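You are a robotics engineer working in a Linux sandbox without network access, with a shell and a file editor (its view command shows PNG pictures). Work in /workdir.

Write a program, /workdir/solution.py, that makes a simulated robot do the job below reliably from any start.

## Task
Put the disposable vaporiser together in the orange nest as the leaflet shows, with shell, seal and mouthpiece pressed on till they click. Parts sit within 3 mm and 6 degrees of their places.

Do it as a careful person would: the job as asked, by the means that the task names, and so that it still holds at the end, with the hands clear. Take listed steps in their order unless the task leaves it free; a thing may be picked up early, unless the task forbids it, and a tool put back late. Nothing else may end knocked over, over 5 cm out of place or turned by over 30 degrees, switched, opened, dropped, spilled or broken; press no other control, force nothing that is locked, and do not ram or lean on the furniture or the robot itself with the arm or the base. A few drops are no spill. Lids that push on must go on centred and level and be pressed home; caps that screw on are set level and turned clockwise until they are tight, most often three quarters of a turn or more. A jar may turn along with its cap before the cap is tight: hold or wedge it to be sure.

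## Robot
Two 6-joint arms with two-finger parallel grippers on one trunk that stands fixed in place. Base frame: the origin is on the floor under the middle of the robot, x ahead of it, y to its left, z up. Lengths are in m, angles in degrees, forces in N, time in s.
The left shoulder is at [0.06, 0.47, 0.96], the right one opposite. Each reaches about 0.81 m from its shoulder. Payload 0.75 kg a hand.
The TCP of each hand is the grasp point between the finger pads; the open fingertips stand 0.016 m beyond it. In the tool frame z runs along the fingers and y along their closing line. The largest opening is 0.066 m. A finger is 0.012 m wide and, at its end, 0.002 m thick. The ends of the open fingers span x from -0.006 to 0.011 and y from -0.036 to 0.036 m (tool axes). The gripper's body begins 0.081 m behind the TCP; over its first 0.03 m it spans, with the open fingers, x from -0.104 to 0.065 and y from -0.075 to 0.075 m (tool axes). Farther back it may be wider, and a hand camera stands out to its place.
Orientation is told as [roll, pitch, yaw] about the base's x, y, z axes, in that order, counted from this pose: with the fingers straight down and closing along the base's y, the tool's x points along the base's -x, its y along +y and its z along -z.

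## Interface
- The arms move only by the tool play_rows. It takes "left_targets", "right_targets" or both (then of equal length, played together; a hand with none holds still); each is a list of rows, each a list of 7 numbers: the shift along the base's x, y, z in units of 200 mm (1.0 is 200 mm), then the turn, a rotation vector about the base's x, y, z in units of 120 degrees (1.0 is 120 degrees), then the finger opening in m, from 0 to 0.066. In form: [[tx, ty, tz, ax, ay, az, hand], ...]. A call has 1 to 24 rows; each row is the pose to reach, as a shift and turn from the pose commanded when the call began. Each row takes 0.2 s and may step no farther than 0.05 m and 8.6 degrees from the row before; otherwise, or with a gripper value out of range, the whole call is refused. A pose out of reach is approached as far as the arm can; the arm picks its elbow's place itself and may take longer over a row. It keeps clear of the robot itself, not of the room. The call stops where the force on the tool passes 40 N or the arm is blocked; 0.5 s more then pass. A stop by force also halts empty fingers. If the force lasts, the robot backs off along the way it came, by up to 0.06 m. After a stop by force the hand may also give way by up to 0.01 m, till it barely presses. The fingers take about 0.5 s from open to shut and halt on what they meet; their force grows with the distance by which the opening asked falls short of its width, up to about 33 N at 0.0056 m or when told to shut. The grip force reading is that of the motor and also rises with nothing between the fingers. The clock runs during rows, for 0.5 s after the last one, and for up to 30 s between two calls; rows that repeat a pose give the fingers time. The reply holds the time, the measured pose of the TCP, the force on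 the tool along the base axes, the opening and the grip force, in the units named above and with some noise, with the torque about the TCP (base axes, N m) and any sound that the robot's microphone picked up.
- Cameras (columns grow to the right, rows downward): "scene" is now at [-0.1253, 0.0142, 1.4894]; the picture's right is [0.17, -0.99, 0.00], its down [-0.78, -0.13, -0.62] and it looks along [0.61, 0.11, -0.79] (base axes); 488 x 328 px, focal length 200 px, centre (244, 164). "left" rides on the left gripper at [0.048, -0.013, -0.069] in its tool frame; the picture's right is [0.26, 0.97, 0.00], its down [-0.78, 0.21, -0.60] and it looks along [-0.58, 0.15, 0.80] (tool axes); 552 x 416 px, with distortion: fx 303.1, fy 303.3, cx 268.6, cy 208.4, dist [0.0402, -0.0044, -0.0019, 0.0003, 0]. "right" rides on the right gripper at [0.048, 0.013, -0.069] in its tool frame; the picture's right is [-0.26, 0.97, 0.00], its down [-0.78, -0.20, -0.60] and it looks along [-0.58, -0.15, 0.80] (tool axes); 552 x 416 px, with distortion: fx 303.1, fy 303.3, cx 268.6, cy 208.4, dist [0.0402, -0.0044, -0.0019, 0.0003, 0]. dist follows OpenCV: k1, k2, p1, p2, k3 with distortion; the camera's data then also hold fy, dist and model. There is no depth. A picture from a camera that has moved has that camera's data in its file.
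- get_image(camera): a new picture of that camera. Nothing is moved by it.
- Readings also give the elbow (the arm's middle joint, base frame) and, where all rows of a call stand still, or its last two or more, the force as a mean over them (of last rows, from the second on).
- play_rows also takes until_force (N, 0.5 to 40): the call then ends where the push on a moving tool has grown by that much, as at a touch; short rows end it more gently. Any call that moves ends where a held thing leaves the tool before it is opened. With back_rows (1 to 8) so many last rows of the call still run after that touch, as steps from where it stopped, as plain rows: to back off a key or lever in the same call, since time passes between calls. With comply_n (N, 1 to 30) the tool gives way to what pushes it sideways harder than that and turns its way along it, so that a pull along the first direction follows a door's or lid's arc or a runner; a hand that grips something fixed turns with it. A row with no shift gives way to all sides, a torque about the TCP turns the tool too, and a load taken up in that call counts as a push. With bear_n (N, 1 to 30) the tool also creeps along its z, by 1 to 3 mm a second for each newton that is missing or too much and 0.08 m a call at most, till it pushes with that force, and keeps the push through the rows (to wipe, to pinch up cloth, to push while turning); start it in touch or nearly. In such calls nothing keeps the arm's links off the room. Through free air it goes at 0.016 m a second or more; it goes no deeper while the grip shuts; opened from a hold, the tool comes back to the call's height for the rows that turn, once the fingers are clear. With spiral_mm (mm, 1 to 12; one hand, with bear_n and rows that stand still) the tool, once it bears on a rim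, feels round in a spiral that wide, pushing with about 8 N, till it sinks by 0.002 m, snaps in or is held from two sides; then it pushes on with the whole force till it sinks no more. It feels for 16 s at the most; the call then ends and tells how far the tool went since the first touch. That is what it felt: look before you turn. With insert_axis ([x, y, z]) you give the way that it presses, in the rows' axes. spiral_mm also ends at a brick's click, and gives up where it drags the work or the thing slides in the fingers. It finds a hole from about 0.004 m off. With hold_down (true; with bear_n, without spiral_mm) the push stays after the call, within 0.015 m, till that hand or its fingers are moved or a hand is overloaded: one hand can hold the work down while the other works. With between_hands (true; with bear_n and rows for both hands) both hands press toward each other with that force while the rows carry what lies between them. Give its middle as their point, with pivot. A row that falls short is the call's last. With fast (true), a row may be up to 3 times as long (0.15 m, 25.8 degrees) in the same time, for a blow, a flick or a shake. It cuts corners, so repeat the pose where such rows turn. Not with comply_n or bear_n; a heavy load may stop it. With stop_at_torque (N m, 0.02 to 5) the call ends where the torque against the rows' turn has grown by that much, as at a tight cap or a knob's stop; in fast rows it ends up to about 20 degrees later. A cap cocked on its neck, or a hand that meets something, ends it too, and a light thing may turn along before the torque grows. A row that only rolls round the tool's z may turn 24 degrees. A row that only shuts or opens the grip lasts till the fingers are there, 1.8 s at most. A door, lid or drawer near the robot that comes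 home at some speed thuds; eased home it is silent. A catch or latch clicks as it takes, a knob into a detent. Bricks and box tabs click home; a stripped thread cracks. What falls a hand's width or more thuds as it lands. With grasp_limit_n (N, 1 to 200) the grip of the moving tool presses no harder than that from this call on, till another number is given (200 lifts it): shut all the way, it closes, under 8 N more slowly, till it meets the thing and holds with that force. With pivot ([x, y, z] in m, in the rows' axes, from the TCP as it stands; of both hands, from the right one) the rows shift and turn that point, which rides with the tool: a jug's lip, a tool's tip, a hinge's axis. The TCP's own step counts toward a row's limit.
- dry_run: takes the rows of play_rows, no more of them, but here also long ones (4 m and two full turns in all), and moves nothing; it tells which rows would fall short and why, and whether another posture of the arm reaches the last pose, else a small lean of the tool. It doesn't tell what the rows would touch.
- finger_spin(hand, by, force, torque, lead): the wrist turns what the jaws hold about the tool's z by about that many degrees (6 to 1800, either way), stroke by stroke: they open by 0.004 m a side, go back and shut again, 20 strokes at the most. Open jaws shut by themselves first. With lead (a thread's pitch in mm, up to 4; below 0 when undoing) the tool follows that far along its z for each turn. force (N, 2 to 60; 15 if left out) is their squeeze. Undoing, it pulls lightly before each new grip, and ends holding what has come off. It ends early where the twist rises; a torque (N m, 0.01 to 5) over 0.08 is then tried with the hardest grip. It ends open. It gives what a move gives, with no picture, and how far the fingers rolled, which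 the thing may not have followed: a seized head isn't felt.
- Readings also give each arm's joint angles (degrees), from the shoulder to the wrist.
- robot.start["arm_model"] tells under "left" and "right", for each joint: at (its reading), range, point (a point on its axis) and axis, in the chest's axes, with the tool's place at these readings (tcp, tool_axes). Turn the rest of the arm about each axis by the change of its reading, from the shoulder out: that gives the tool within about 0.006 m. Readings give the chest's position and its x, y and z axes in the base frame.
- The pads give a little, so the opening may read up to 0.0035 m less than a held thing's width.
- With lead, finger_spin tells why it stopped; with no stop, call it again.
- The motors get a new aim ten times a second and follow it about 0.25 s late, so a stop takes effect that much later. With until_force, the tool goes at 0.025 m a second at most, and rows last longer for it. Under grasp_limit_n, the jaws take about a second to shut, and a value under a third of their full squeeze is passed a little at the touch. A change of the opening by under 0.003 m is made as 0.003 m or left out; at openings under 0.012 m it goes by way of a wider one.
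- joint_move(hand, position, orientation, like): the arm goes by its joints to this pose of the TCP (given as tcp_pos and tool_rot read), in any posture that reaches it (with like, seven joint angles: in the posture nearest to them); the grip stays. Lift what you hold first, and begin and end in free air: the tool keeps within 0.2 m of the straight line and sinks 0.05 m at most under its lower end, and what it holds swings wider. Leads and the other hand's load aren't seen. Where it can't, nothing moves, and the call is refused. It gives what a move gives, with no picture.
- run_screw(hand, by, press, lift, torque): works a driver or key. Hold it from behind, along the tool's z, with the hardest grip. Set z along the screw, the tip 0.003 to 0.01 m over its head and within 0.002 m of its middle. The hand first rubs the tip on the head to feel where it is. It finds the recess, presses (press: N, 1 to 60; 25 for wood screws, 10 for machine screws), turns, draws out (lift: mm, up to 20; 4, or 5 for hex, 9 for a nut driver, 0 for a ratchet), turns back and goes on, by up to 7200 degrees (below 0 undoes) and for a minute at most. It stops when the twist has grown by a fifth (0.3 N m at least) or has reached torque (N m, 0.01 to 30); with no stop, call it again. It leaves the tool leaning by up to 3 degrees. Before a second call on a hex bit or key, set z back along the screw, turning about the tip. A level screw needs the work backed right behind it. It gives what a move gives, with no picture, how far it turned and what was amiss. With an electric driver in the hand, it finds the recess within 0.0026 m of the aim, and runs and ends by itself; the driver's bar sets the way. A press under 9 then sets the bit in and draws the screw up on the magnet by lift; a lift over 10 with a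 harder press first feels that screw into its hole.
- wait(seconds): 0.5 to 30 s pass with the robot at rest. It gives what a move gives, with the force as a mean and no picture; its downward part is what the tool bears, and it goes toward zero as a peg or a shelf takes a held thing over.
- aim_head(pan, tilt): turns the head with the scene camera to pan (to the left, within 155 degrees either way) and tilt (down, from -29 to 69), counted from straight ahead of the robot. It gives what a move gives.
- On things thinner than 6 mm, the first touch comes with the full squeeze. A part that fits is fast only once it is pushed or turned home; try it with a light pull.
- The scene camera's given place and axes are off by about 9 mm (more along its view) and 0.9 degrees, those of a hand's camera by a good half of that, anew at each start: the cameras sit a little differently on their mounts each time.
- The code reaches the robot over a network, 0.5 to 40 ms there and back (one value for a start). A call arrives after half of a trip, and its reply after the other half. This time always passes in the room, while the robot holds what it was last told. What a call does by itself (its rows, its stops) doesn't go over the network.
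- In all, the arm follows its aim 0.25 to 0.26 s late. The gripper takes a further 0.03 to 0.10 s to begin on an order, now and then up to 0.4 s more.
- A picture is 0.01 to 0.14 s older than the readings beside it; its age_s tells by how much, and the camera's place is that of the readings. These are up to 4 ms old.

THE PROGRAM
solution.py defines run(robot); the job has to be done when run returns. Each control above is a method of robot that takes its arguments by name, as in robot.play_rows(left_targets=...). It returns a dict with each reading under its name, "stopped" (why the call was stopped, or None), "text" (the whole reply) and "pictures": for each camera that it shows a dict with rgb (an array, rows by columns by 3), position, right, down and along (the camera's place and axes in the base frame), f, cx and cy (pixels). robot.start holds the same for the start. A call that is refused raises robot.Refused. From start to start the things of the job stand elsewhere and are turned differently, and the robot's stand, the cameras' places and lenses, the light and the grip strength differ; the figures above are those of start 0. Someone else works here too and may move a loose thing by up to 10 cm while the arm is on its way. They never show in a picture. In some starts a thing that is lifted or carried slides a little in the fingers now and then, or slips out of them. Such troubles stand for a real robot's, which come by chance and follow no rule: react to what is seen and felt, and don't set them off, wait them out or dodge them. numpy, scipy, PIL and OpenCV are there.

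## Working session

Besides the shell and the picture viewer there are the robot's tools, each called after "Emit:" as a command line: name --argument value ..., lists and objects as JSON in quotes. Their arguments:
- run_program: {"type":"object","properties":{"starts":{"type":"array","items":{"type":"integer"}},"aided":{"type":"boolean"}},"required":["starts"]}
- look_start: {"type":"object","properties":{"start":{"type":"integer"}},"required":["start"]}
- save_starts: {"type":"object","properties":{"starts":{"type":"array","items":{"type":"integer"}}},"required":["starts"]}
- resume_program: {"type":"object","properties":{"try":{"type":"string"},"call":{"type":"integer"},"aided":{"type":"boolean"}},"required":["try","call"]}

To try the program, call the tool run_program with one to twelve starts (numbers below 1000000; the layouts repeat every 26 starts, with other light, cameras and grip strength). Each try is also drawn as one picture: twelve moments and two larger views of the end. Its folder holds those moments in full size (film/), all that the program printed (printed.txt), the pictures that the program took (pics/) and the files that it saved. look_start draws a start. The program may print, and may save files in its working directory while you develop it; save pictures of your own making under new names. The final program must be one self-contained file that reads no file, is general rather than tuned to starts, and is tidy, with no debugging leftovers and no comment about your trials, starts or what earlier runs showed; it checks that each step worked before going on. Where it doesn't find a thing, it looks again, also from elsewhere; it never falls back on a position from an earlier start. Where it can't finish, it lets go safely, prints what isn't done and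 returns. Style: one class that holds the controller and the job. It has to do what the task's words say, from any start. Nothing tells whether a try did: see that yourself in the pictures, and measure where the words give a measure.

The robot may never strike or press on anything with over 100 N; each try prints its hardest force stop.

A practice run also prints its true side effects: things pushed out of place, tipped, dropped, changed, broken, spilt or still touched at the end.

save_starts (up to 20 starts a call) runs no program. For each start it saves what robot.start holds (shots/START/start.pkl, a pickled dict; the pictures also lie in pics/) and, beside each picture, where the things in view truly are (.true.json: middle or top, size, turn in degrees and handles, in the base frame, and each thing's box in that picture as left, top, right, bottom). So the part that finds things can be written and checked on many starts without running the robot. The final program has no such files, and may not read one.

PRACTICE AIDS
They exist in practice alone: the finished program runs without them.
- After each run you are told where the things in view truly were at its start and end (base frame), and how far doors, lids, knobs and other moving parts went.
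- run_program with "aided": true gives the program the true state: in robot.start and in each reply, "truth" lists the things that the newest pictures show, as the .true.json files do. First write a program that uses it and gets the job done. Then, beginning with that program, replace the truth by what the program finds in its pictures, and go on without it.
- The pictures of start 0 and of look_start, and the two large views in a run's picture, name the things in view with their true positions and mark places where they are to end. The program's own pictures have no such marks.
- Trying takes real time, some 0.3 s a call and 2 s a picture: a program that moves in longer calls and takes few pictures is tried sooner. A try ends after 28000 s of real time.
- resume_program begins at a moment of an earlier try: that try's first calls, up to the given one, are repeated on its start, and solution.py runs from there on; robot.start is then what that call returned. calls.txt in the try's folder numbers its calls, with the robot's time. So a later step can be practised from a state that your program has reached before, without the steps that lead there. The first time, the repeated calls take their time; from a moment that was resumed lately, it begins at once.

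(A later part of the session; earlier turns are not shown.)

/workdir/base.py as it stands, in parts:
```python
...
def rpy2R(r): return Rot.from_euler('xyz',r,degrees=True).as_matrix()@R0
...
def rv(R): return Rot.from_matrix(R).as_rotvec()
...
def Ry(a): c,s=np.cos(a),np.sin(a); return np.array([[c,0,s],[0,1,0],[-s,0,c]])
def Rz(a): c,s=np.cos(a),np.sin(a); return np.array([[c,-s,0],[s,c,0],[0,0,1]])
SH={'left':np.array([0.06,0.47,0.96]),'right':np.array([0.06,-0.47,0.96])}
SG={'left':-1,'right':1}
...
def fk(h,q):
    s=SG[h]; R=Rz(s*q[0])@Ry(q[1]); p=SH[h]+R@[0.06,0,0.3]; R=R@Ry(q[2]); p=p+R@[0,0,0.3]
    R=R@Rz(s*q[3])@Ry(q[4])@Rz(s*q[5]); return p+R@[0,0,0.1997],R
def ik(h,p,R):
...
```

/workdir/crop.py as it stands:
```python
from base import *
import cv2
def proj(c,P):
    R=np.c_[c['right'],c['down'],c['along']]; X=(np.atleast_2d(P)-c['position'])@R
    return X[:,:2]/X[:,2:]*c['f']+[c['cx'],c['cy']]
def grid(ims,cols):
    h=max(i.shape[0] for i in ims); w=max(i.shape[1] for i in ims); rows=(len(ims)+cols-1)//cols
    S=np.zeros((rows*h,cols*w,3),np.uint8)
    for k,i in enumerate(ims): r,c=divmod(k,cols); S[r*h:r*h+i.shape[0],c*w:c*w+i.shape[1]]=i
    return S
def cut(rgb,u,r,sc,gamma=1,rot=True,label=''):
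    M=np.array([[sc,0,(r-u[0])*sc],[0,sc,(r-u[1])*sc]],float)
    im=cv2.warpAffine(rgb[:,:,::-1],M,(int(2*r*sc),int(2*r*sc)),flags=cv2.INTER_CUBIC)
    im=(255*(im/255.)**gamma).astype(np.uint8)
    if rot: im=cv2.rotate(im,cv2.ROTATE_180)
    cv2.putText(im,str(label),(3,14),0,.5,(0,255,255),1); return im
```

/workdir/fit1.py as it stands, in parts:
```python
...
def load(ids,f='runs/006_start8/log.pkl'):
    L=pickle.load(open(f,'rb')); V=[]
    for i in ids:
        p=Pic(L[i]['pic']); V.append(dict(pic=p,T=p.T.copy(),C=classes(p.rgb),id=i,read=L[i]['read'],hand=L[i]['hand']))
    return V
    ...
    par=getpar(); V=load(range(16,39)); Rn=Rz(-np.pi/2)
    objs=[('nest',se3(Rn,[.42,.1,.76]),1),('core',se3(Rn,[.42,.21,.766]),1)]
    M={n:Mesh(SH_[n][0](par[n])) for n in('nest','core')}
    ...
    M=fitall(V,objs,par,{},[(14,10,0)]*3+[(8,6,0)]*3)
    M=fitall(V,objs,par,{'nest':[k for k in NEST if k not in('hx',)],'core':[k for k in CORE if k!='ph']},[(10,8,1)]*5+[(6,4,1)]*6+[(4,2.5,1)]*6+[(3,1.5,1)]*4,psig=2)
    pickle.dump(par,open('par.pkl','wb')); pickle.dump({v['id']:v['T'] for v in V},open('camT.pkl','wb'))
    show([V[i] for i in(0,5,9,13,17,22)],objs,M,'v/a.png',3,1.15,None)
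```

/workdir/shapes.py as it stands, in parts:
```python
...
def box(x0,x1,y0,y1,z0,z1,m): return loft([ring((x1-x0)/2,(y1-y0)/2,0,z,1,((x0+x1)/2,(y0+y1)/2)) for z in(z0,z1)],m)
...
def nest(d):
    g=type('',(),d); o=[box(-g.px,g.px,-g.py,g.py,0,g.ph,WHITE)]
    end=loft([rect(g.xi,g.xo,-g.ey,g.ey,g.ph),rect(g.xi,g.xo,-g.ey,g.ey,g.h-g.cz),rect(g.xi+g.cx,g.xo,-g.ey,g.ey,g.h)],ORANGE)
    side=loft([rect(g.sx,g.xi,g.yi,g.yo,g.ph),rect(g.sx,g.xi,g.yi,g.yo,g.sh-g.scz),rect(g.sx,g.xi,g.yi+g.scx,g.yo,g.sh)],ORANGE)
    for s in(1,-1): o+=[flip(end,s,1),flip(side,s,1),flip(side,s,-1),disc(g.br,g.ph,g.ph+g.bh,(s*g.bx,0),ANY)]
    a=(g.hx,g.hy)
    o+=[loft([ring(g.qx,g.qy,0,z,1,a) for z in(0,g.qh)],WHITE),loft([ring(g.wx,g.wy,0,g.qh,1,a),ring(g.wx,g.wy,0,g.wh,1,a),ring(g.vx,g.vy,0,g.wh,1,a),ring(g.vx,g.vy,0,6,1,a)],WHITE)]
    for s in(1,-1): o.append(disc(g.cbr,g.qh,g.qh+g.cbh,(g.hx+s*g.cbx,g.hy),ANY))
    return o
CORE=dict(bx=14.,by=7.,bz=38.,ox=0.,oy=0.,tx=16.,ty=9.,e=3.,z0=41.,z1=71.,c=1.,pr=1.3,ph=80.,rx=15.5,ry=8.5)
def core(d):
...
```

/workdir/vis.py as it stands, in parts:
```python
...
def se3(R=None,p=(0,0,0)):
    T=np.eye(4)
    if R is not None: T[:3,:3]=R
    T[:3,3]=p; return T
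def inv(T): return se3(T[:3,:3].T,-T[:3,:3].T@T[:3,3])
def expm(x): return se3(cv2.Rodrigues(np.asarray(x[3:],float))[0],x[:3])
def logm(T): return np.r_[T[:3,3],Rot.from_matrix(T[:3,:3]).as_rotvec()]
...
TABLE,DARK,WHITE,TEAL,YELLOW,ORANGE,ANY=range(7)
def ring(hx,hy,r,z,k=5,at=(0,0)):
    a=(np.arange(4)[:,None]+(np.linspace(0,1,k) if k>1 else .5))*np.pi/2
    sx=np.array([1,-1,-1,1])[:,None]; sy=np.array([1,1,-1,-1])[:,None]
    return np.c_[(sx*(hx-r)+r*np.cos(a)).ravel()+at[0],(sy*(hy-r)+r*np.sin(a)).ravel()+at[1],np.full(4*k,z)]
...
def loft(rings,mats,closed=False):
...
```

View /workdir/v/a.png

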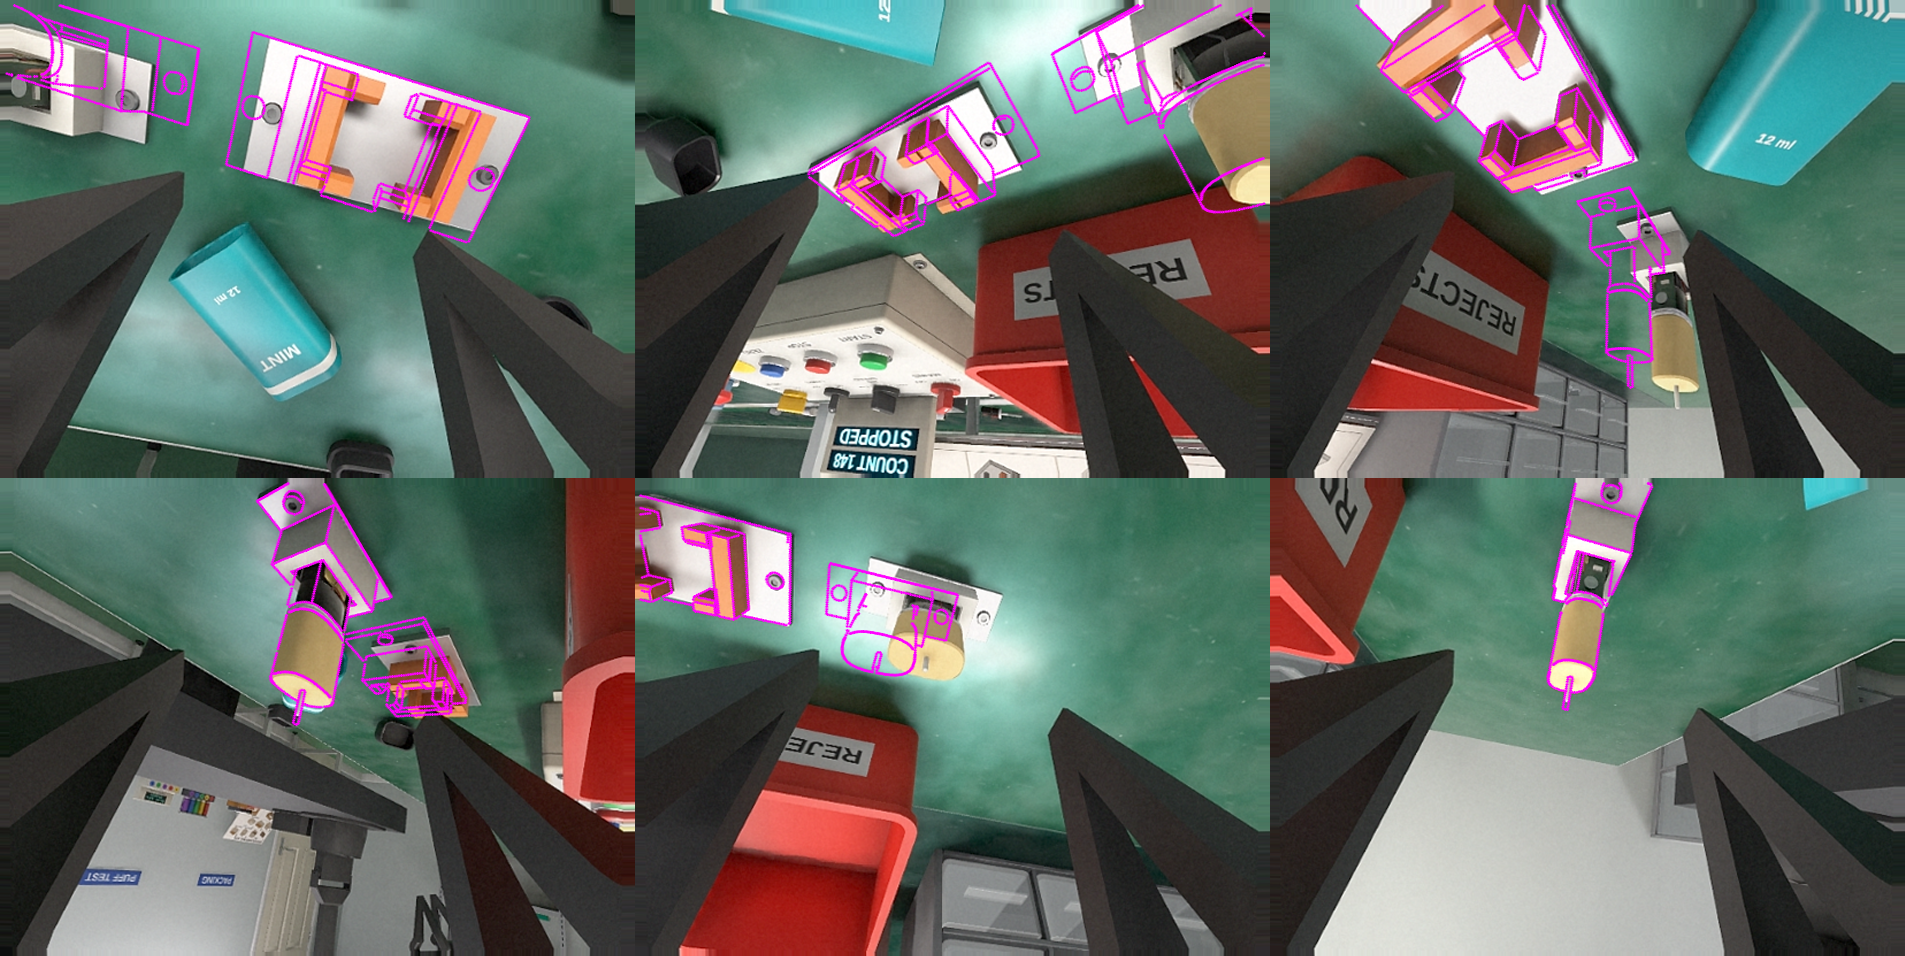

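```bash
cd /workdir; export OMP_NUM_THREADS=1 OPENBLAS_NUM_THREADS=1; rm par.pkl; python3 - <<'E'
import re
s=open('shapes.py').read()
s=re.sub(r"NEST=dict\(.*?cbh=3\.\)","NEST=dict(px=52,py=25,ph=6,xi=20.5,xo=30,ey=20,h=24,cx=2.,cz=2.2,sx=10.,yi=13.,yo=20.,sh=24.,scx=2.,scz=2.2,bx=45,br=4.1,bh=2.,\n hx=-130.,hy=0.,qx=37,qy=15,qh=3,wx=21.5,wy=14,wh=24,vx=15,vy=8,cbx=30.5,cbr=4,cbh=2.5)",s,flags=re.S)
open('shapes.py','w').write(s)
s=open('fit1.py').read()
s=s.replace("[.42,.1,.76]","[.42,.08,.76]").replace("V[i] for i in(0,5,9,13,17,22)],objs,M,'v/a.png',3,1.15,None","V[i] for i in(0,5,9,13,17,20)],objs,M,'v/a.png',3,1.7,370")
open('fit1.py','w').write(s)
E
time python3 fit1.py
```

```text
[(18, 4), (21, 21), (19, 13), (12, 31), (16, 30), (-2, 32), (-12, 14), (-22, 27), (-26, 21), (-29, 15), (-22, 3), (17, 1), (4, 18), (1, 12), (0, 21), (2, 14), (-6, 21), (-13, 30), (-17, 10), (-8, 10), (-7, 6), (-3, 7), (0, 8)]
[0.33 0.23 0.6  0.15 0.37 1.41 0.52 0.46 0.34 0.54 0.41 1.02 0.69 1.3  0.84 0.9  1.11 1.38 1.08 0.53 0.88 0.34 0.48]

[0.1  0.09 0.11 0.09 0.11 0.43 0.26 0.16 0.07 0.16 0.09 0.43 0.17 0.42 0.33 0.39 0.43 0.57 0.41 0.16 0.22 0.14 0.33]
px=51.69(0.04) py=24.75(0.02) ph=0.88(0.07) xi=20.41(0.02) xo=30.02(0.02) ey=20.01(0.03) h=18.78(0.06) cx=2.01(0.02) cz=2.02(0.05) sx=10.09(0.02) yi=12.93(0.02) yo=19.99(0.03) sh=18.73(0.06) scx=2.00(0.03) scz=2.01(0.07) bx=45.10(0.04) br=4.02(0.03) bh=2.59(0.09) hy=-1.68(0.05) qx=37.46(0.04) qy=14.77(0.03) qh=-1.76(0.09) wx=21.84(0.04) wy=13.87(0.04) wh=18.83(0.07) vx=14.73(0.05) vy=8.00(0.05) cbx=30.79(0.07) cbr=4.19(0.05) cbh=2.89(0.13) bx=14.28(0.08) by=7.87(0.06) bz=32.60(0.09) ox=0.04(0.08) oy=-1.82(0.07) tx=15.69(0.04) ty=9.15(0.03) e=2.71(0.03) z0=36.05(0.08) z1=64.96(0.07) c=-0.02(0.02) pr=0.97(0.04) rx=15.52(0.09) ry=9.17(0.06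)
real	0m53.010s
user	0m46.689s
sys	0m5.430s
```

View /workdir/v/a.png

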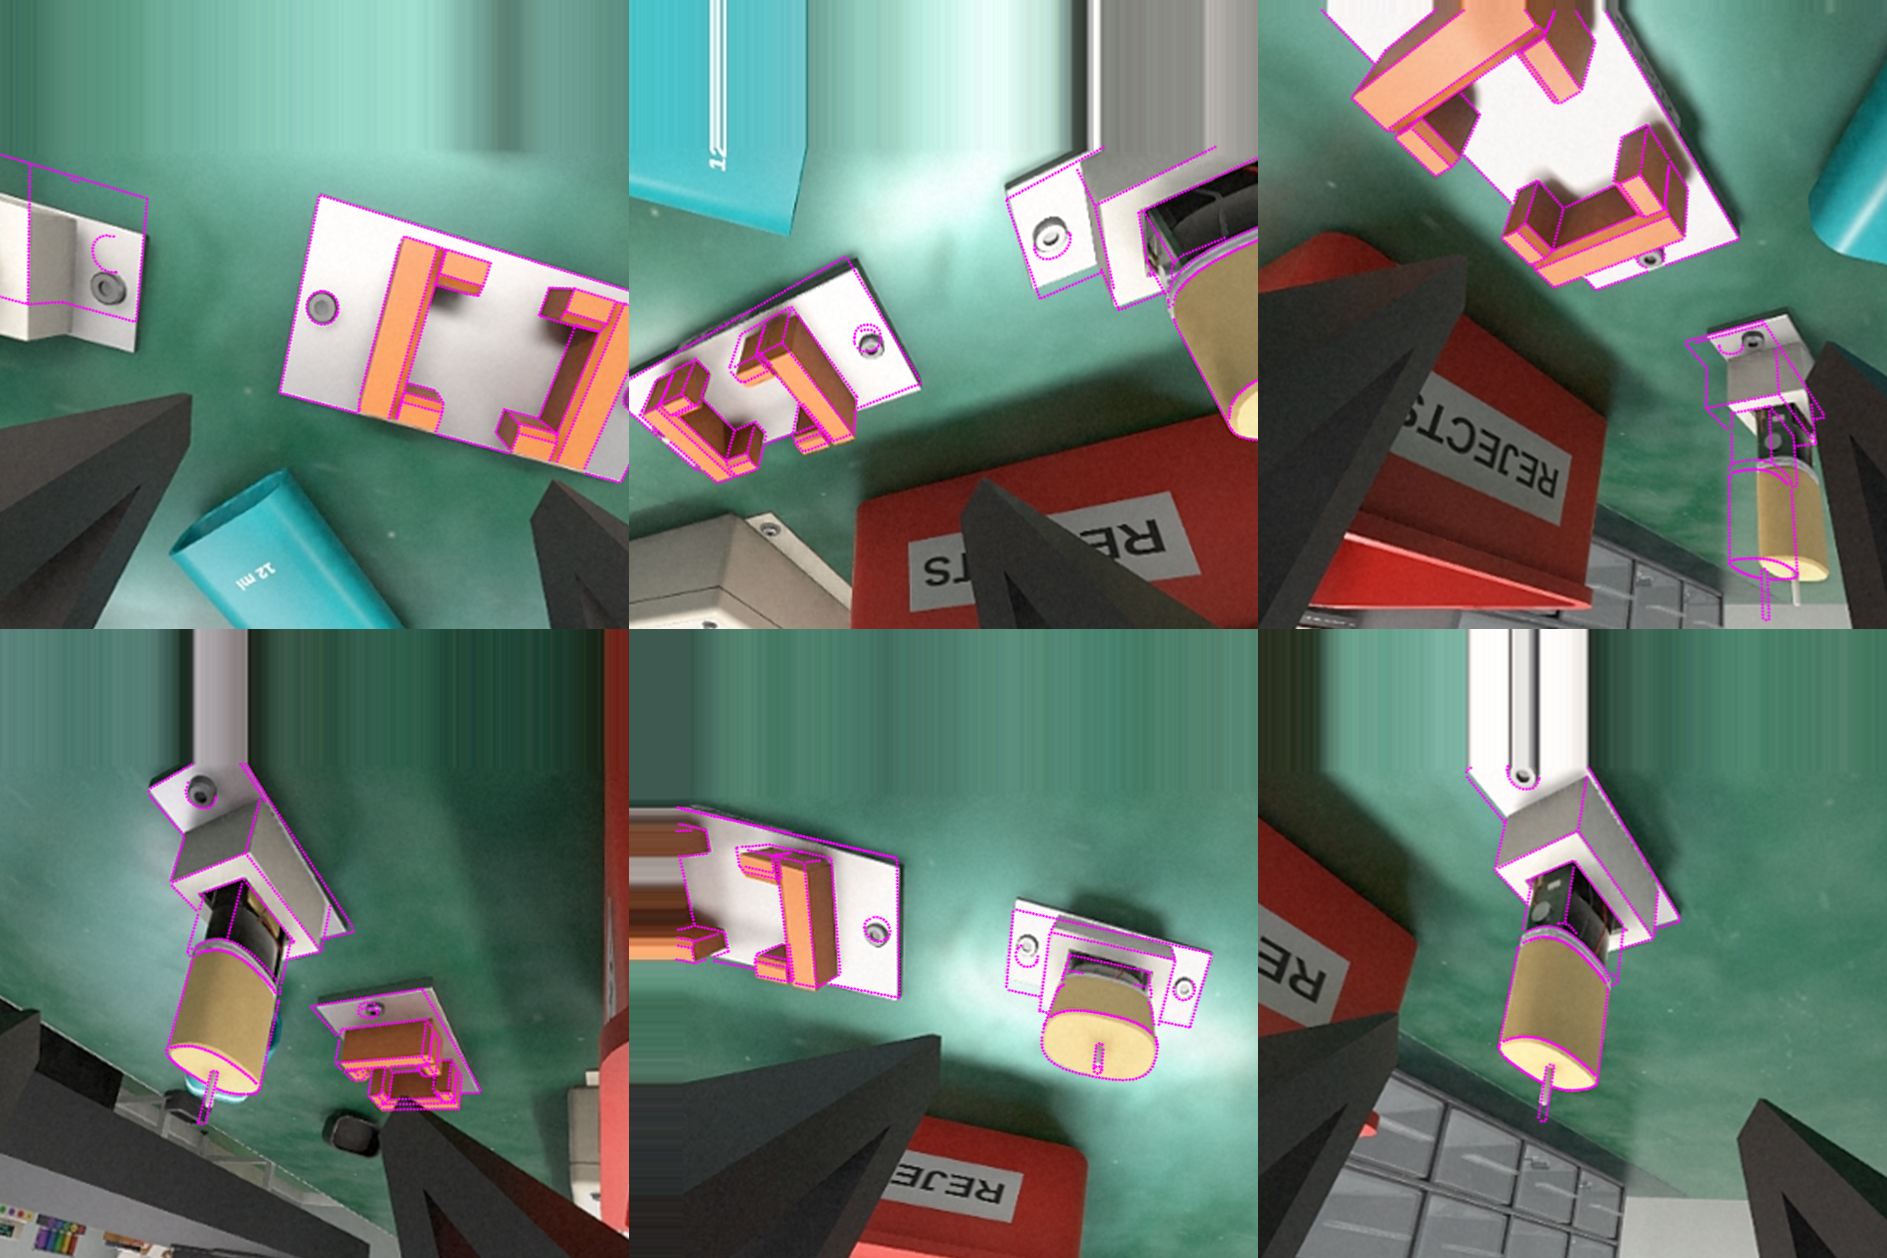

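```bash
cd /workdir; export OMP_NUM_THREADS=1 OPENBLAS_NUM_THREADS=1; rm par.pkl; python3 - <<'E'
import re
s=open('shapes.py').read()
s=s.replace("hy=0.,","hy=-10.,pb=0.,").replace("o=[box(-g.px,g.px,-g.py,g.py,0,g.ph,WHITE)]","o=[loft([ring(g.px,g.py,0,z,1) for z in(g.pb,g.ph)],[ANY,WHITE])]").replace("loft([ring(g.qx,g.qy,0,z,1,a) for z in(0,g.qh)],WHITE)","loft([ring(g.qx,g.qy,0,z,1,a) for z in(g.pb,g.qh)],[ANY,WHITE])")
s=s.replace("bz=38.","bz=37.5").replace("e=3.","e=2.7").replace("z1=71.,c=1.,pr=1.3","z1=70.,c=0.5,pr=1.")
open('shapes.py','w').write(s)
s=open('fit1.py').read()
s=s.replace("[.42,.08,.76]","[.43,.08,.76]").replace("not in('hx',)","not in('hx','ph')").replace("[k for k in CORE if k!='ph']","[k for k in CORE if k!='c']").replace("(0,5,9,13,17,20)],objs,M,'v/a.png',3,1.7,370","(5,9,13)],objs,M,'v/a.png',3,1.6,400")
open('fit1.py','w').write(s)
E
time python3 fit1.py; python3 -c "
from fit1 import *
from base import *
V=load(range(16,39)); T=pickle.load(open('camT.pkl','rb'))
for v in V:
    r=v['read']; Tt=se3(rpy2R(r['left_tool_rot']),r['left_tcp_pos']); Tn=T[v['id']]@inv(v['pic'].T)@Tt
    print(v['id'],np.round((Tn[:3,3]-Tt[:3,3])*1000,1),np.round(np.degrees(rv(Tn[:3,:3]@Tt[:3,:3].T)),1),np.round(np.degrees(ik('left',Tn[:3,3],Tn[:3,:3])-ik('left',Tt[:3,3],Tt[:3,:3])),1),np.round(np.degrees(ik('left',Tt[:3,3],Tt[:3,:3]))))
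"
```

```text
[(12, 26), (2, 32), (2, 19), (-7, 27), (-2, 24), (-11, 22), (-12, 13), (-16, 12), (-8, 10), (-6, 6), (-1, 8), (7, 14), (4, 17), (1, 11), (-1, 19), (2, 13), (-6, 19), (-12, 15), (-19, 8), (-8, 9), (-7, 6), (-3, 7), (0, 8)]
[0.3  0.23 0.42 0.16 0.16 0.44 0.3  0.47 0.28 0.38 0.39 0.3  0.33 0.61 0.25 0.54 0.34 0.4  0.51 0.48 0.65 0.37 0.5 ]

[0.11 0.08 0.11 0.09 0.15 0.18 0.12 0.2  0.09 0.14 0.12 0.1  0.12 0.19 0.11 0.17 0.16 0.16 0.18 0.12 0.23 0.09 0.15]
px=51.67(0.03) py=24.77(0.02) xi=20.37(0.02) xo=29.93(0.02) ey=19.94(0.02) h=24.08(0.04) cx=1.99(0.02) cz=2.04(0.05) sx=10.07(0.02) yi=12.90(0.02) yo=19.93(0.02) sh=24.05(0.04) scx=1.98(0.03) scz=1.98(0.06) bx=45.00(0.04) br=3.97(0.02) bh=2.84(0.08) hy=-9.95(0.03) pb=3.76(0.07) qx=37.77(0.03) qy=14.85(0.02) qh=3.87(0.06) wx=21.90(0.03) wy=13.95(0.02) wh=23.91(0.06) vx=14.82(0.05) vy=8.40(0.04) cbx=30.90(0.05) cbr=3.99(0.03) cbh=2.66(0.12) bx=13.99(0.08) by=7.59(0.04) bz=38.01(0.08) ox=-0.36(0.08) oy=-0.31(0.05) tx=15.82(0.03) ty=9.28(0.02) e=2.69(0.03) z0=41.48(0.07) z1=70.33(0.06) pr=1.04(0.04) ph=80.58(0.14) rx=15.88(0.06) ry=9.00(0.07)
16 [ 8.8  5.3 -5.7] [1.4 0.2 0.5] [-0.9  1.5 -1.5 -0.6  1.2 -0.3] [  52.   33.   86.  -15.   54. -120.]
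17 [ 6.4  9.8 -4.8] [1.6 0.3 0.6] [-0.9  0.8 -0.4 -0.7  1.  -0.3] [ 53.  43.  69. -15.  72. -77.]
18 [ 2.7  4.8 -6.8] [ 1.1  1.  -0.2] [-0.5  1.5 -1.4 -0.6  1.4  0. ] [  34.   41.   68.   20.   77. -107.]
19 [ 1.4 10.7 -3.9] [1.5 0.7 0.5] [-0.7 -0.1  1.3 -0.5  0.5 -0.2] [ 50.  52.  49.  -9.  92. -39.]
20 [ 0.1  5.3 -8.2] [ 1.   1.2 -0. ] [-0.5  1.  -0.3 -0.3  0.9 -0.1] [ 37.  29.  93.  23.  49. -67.]
21 [-0.8  5.9 -9.3] [1.1 1.4 0.3] [-0.5  0.9  0.1  0.5  0.7 -0.5] [ 46.  21. 104.   1.  35.  -1.]
22 [-5.4  3.2 -3.7] [0.6 1.5 0.1] [-0.1  0.   1.   0.5  0.5  0. ] [41. 50. 53. 10. 88. 40.]
23 [-0.1  5.4 -8.7] [0.9 1.2 0.5] [-0.5  0.9  0.   0.7  0.4 -0.5] [ 53.  31.  93. -22.  46.  67.]
24 [-4.  -2.1 -4.5] [0.3 1.2 0.1] [ 0.3  0.8 -0.4  0.5  0.6  0.4] [38. 39. 72. 15. 70. 78.]
25 [ 0.6  2.8 -7.8] [0.7 0.8 0.5] [-0.3  1.1 -0.5  0.3  0.4 -0.1] [ 55.  42.  72. -22.  71. 108.]
26 [ 1.  -3.2 -5.4] [0.3 0.8 0.2] [ 0.1  1.4 -1.5  0.2  0.8  0.4] [ 41.  32.  90.  13.  50. 123.]
27 [ 5.7  3.  -6.2] [1.  0.6 0.3] [-0.5  1.7 -1.4 -0.5  0.8 -0.1] [  35.   24.   88.   -0.   70. -145.]
28 [ 3.8  6.8 -5.9] [1.2 0.9 0.3] [-0.8  1.2 -0.7 -0.5  0.9 -0.3] [  34.   23.   90.    0.   69. -101.]
29 [ 0.9  1.9 -5.7] [ 0.5  1.  -0.3] [-0.1  1.3 -1.1 -0.4  0.9  0.2] [  17.   38.   78.   30.   85. -127.]
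30 [-0.2  8.  -5.7] [1.2 1.3 0.3] [-0.7  0.7  0.1 -0.3  0.9 -0.3] [ 34.  21.  93.   1.  68. -56.]
31 [-0.2  0.3 -6.4] [ 0.2  1.3 -0.3] [-0.1  1.3 -0.6 -0.3  0.6  0.2] [  13.   16.  114.   45.   53. -107.]
32 [-3.6  6.4 -5.7] [0.9 1.5 0.3] [-0.5  0.4  0.6  0.1  0.8 -0.2] [ 35.  20.  94.   1.  66. -11.]
33 [-5.   2.6 -5.9] [0.6 1.6 0.3] [-0.1  0.5  0.5  0.5  0.6  0. ] [36. 20. 94.  1. 66. 36.]
34 [ 3.6  6.  -8.4] [0.9 0.7 0.7] [-1.   1.3  0.  -0.1 -0.3 -0.1] [ 55.   8. 126. -53.  36.  96.]
35 [-3.5 -0.9 -5.7] [0.3 1.1 0.3] [0.2 0.7 0.1 0.5 0.3 0.2] [38. 21. 92. -1. 66. 83.]
36 [ 2.3  5.1 -7.4] [0.3 0.7 0.5] [-0.8  0.7  0.4  0.2 -0.6 -0.1] [ 57.  28.  95. -37.  70. 119.]
37 [ 0.8 -2.4 -5.8] [0.4 0.9 0.4] [ 0.1  1.4 -1.   0.3  0.6  0.3] [ 37.  23.  89.  -1.  68. 127.]
38 [ 1.8  3.7 -6.5] [0.1 0.5 0.4] [-0.5  0.4  0.5  0.3 -0.5 -0. ] [ 51.  51.  51. -23. 105. 140.]
real	0m57.906s
user	0m51.337s
sys	0m5.928s
```

View /workdir/v/a.png

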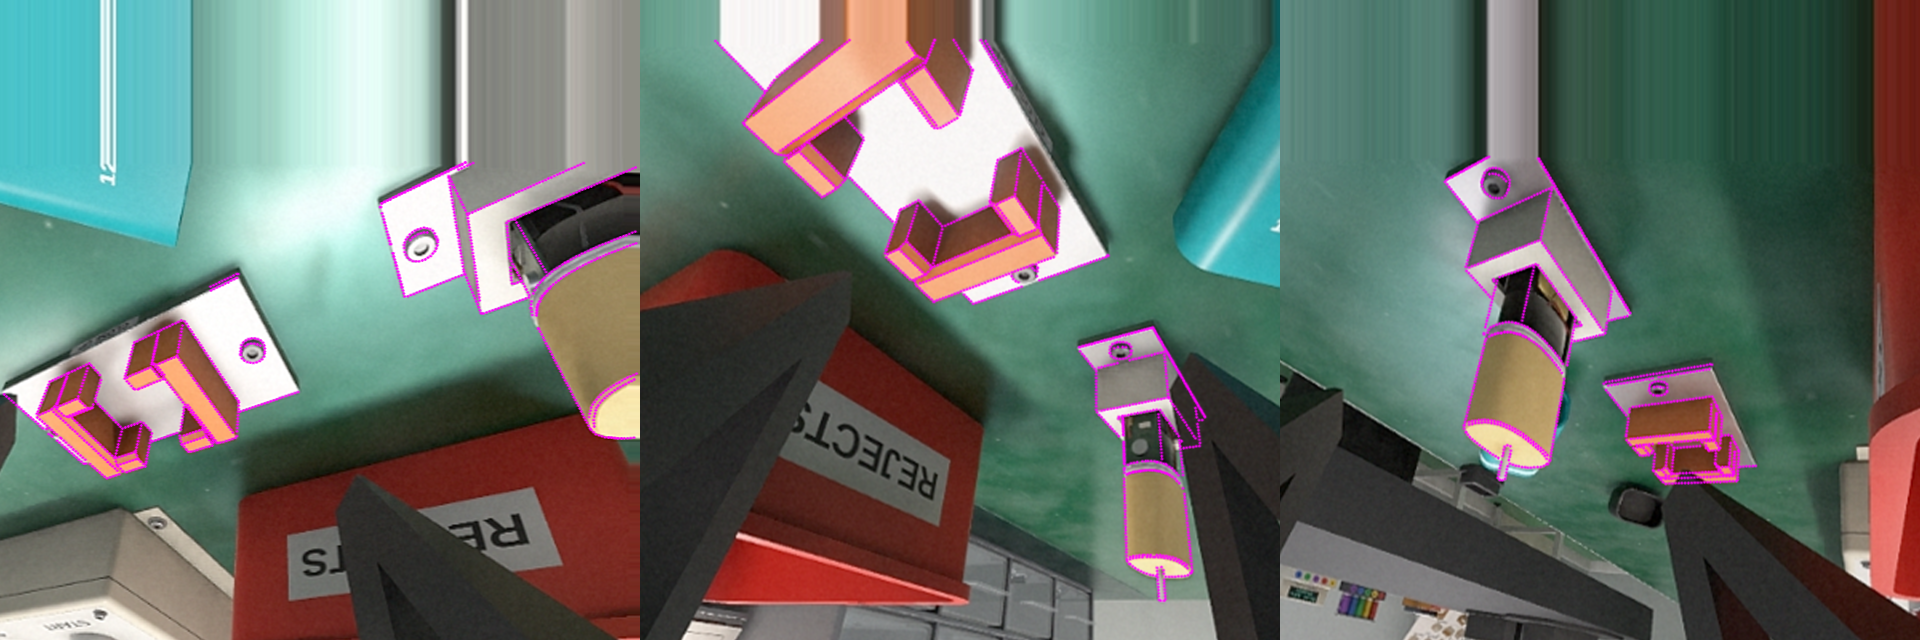

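```bash
cd /workdir; export OMP_NUM_THREADS=1 OPENBLAS_NUM_THREADS=1
cat > kin1.py <<'E'
from fit1 import *
from base import *
from scipy.optimize import least_squares
V=load(range(16,39)); T=pickle.load(open('camT.pkl','rb'))
def frames(h,q):
    s=SG[h]; R=Rz(s*q[0]); ax=[np.array([0,0,s*1.]),R[:,1],R[:,1]]; R=R@Ry(q[1]); e=SH[h]+R@[0.06,0,0.3]; R=R@Ry(q[2]); w=e+R@[0,0,0.3]
    ax.append(s*R[:,2]); R=R@Rz(s*q[3]); ax.append(R[:,1]); R=R@Ry(q[4]); ax.append(s*R[:,2]); R=R@Rz(s*q[5])
    return np.array(ax),np.array([SH[h],SH[h],e,w,w,w]),R
def grav(h,q):
    ax,o,R=frames(h,q); ms=[(0.8,o[1]*.3+o[2]*.7,2),(0.75,(o[2]+o[3])/2,3),(0.75,o[3]+R@[-0.005,0,0.085],6)]
    return np.array([sum(np.cross(c-o[j],[0,0,-9.81*m])@ax[j] for m,c,n in ms if j<n) for j in range(6)])
D=[]
for v in V:
    r=v['read']; Tt=se3(rpy2R(r['left_tool_rot']),r['left_tcp_pos']); q=ik('left',Tt[:3,3],Tt[:3,:3]); D.append((q,grav('left',q),inv(Tt)@v['pic'].T,T[v['id']],np.array(r['left_wrist_force'])))
M0=D[0][2]; print(np.array([logm(inv(M0)@d[2]) for d in D]).std(0)*[1e3,1e3,1e3,57,57,57], M0)
def run(mode):
    def res(x,show=False):
        o=[]
        for q,g,M,Tc,F in D:
            dq=x[:6].copy()
            if mode>0: dq+=x[12:18]*g
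            if mode>1: dq+=x[18:24]*np.tanh(g/0.02)
            p,R=fk('left',q+np.radians(dq)); Tp=se3(R,p)@M@expm(x[6:12]*[1e-3,1e-3,1e-3,.01745,.01745,.01745])
            if mode>2: Tp=expm(x[24:30]*[1e-3,1e-3,1e-3,.001745,.001745,.001745])@Tp
            e=logm(inv(Tp)@Tc); e[:3]+=np.cross(e[3:],[0,-.03,.14]); o.append(e*[1e3,1e3,1e3,57*3,57*3,57*3])
        if show: return np.array(o)
        return np.r_[np.ravel(o),x*.1]
    x=least_squares(res,np.zeros(30)).x; e=res(x,True); print(mode,'rms',e.std(0)/[1,1,1,3,3,3]); print(x.reshape(-1,6)[:mode+2]); return e
for m in range(4): e=run(m)
print(np.c_[e/[1,1,1,3,3,3],[d[1] for d in D]])
E
python3 kin1.py
```

```text
[0.31 0.3  0.27 0.03 0.04 0.04] [[ 0.26 -0.78 -0.58  0.05]
 [ 0.97  0.21  0.15 -0.01]
 [ 0.   -0.6   0.8  -0.07]
 [ 0.    0.    0.    1.  ]]
0 rms [0.78 0.6  0.52 0.18 0.17 0.16]
[[-0.44  0.43 -0.64  0.09  1.39 -1.81]
 [-0.12 -6.56  1.75  0.59  0.91 -1.37]]
1 rms [0.39 0.43 0.36 0.22 0.14 0.14]
[[-0.44  0.68  0.63  0.08  1.4  -1.31]
 [ 0.34 -6.23  1.31  0.63  0.62 -0.97]
 [ 0.   -0.02 -0.45 -0.95  0.42  0.13]]
2 rms [0.39 0.44 0.35 0.22 0.13 0.14]
[[-0.44  0.34  0.32  0.08  1.41 -1.3 ]
 [ 0.39 -6.25  1.34  0.63  0.59 -0.92]
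 [ 0.   -0.02 -0.45 -1.04  0.54  0.03]
 [ 0.    0.34  0.32  0.02 -0.02  1.6 ]]
3 rms [0.13 0.12 0.23 0.12 0.09 0.04]
[[-0.55  0.17  0.21  0.28  0.88 -0.41]
 [ 0.9  -7.61  2.63  0.53  0.22 -0.44]
 [ 0.   -0.01 -0.03  0.24  0.3   0.02]
 [-0.    0.17  0.21 -0.01 -0.01  1.16]
 [ 5.97  1.48  2.34  0.59 -3.1  -4.68]]
[[ 0.04 -0.03  0.21  0.05 -0.08  0.02  0.    7.28  2.93  0.09  0.04  0.  ]
 [ 0.03 -0.07  0.07  0.15  0.11  0.04  0.    8.04  3.04  0.11 -0.04  0.  ]
 [ 0.05 -0.03 -0.2  -0.05 -0.13 -0.09  0.    7.98  3.06 -0.23 -0.09  0.  ]
 [ 0.1   0.1  -0.07  0.    0.26  0.05  0.    8.66  3.15  0.07 -0.11  0.  ]
 [ 0.1  -0.12  0.29 -0.1   0.07  0.07  0.    6.97  2.95 -0.18  0.09  0.  ]
 [-0.06  0.02  0.26 -0.12  0.01 -0.03  0.    6.27  2.96 -0.01  0.25  0.  ]
 [ 0.14  0.21  0.08  0.03  0.02  0.01  0.    8.55  3.14 -0.08 -0.09  0.  ]
 [ 0.09 -0.05  0.13  0.06 -0.02  0.    0.    7.05  2.92  0.16  0.11  0.  ]
 [-0.06 -0.15  0.15 -0.09 -0.01 -0.01  0.    7.85  3.06 -0.11 -0.02  0.  ]
 [-0.2  -0.03 -0.04 -0.12  0.03  0.04  0.    7.93  2.98  0.23 -0.07  0.  ]
 [-0.16  0.14  0.1  -0.03 -0.02  0.01  0.    7.13  2.92 -0.07  0.07  0.  ]
 [ 0.08 -0.06  0.16 -0.05 -0.08 -0.01  0.    6.58  3.04 -0.02 -0.04  0.  ]
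 [-0.15  0.02  0.05 -0.05 -0.06 -0.02  0.    6.48  3.04 -0.04 -0.02  0.  ]
 [-0.04  0.06 -0.25 -0.15 -0.1  -0.07  0.    7.45  2.79 -0.3  -0.24  0.  ]
 [-0.31  0.05 -0.07  0.03 -0.01 -0.03  0.    6.33  3.05 -0.04  0.01  0.  ]
 [-0.06  0.25 -0.1  -0.09 -0.01 -0.03  0.    5.42  2.62 -0.3  -0.13  0.  ]
 [ 0.03  0.04 -0.16  0.02  0.04  0.04  0.    6.24  3.06 -0.02  0.03  0.  ]
 [-0.04 -0.13 -0.22  0.    0.07  0.05  0.    6.27  3.07  0.01  0.04  0.  ]
 [ 0.16 -0.17  0.21  0.07 -0.05 -0.    0.    4.62  2.62  0.23 -0.04  0.  ]
 [ 0.25  0.02 -0.59 -0.05 -0.09 -0.01  0.    6.38  3.06  0.04  0.01  0.  ]
 [-0.1  -0.27  0.04  0.3  -0.11 -0.05  0.    6.64  2.7   0.32 -0.19  0.  ]
 [ 0.15  0.08 -0.45 -0.11  0.12 -0.04  0.    6.51  3.04  0.04 -0.02  0.  ]
 [-0.02  0.05  0.41  0.29  0.03  0.05  0.    8.42  2.94  0.25 -0.3   0.  ]]
```

```bash
cd /workdir; export OMP_NUM_THREADS=1 OPENBLAS_NUM_THREADS=1
python3 -c "
from fit1 import *
from base import *
import glob
for h in('left','right'):
    Ms=[]
    for s in range(40):
        d=pickle.load(open(f'shots/{s}/start.pkl','rb')); c=d['pictures'][h]
        Ms.append(inv(se3(rpy2R(d[h+'_tool_rot']),d[h+'_tcp_pos']))@Pic(c).T)
    e=np.array([logm(inv(Ms[0])@M) for M in Ms]); M=Ms[0]@expm(e.mean(0)); print(h,np.round(M[:3,3]*1000,2),Rot.from_matrix(M[:3,:3]).as_rotvec(degrees=True),Rot.from_matrix(M[:3,:3]).as_euler('ZXZ',degrees=True),e.std(0)*[1e3,1e3,1e3,57,57,57])
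print([(round(c['f']),round(c['cx']),round(c['cy'])) for c in [pickle.load(open(f'shots/{s}/start.pkl','rb'))['pictures']['left'] for s in range(6)]])
V=load([0,1,8,10])
ims=[cv2.resize((255*(v['pic'].rgb[105:330,x0:x0+320,::-1]/255)**.45).astype(np.uint8),None,fx=2.6,fy=2.6,interpolation=cv2.INTER_CUBIC) for v,x0 in zip(V[:2]+V[3:],(110,110,110))]
cv2.imwrite('v/a.png',grid(ims[:1]+ims[2:],2))
"
```

```text
left [ 47.79 -12.61 -68.62] [-31.14 -24.    72.44] [-104.8    36.63  179.97] [0.27 0.26 0.23 0.06 0.05 0.06]
right [ 47.82  12.75 -68.95] [-25.67 -33.39 100.81] [-75.12  36.64 179.97] [0.61 0.7  1.08 0.05 0.05 0.06]
[(303, 269, 208), (303, 269, 208), (303, 269, 208), (303, 269, 208), (303, 269, 208), (303, 269, 208)]
```

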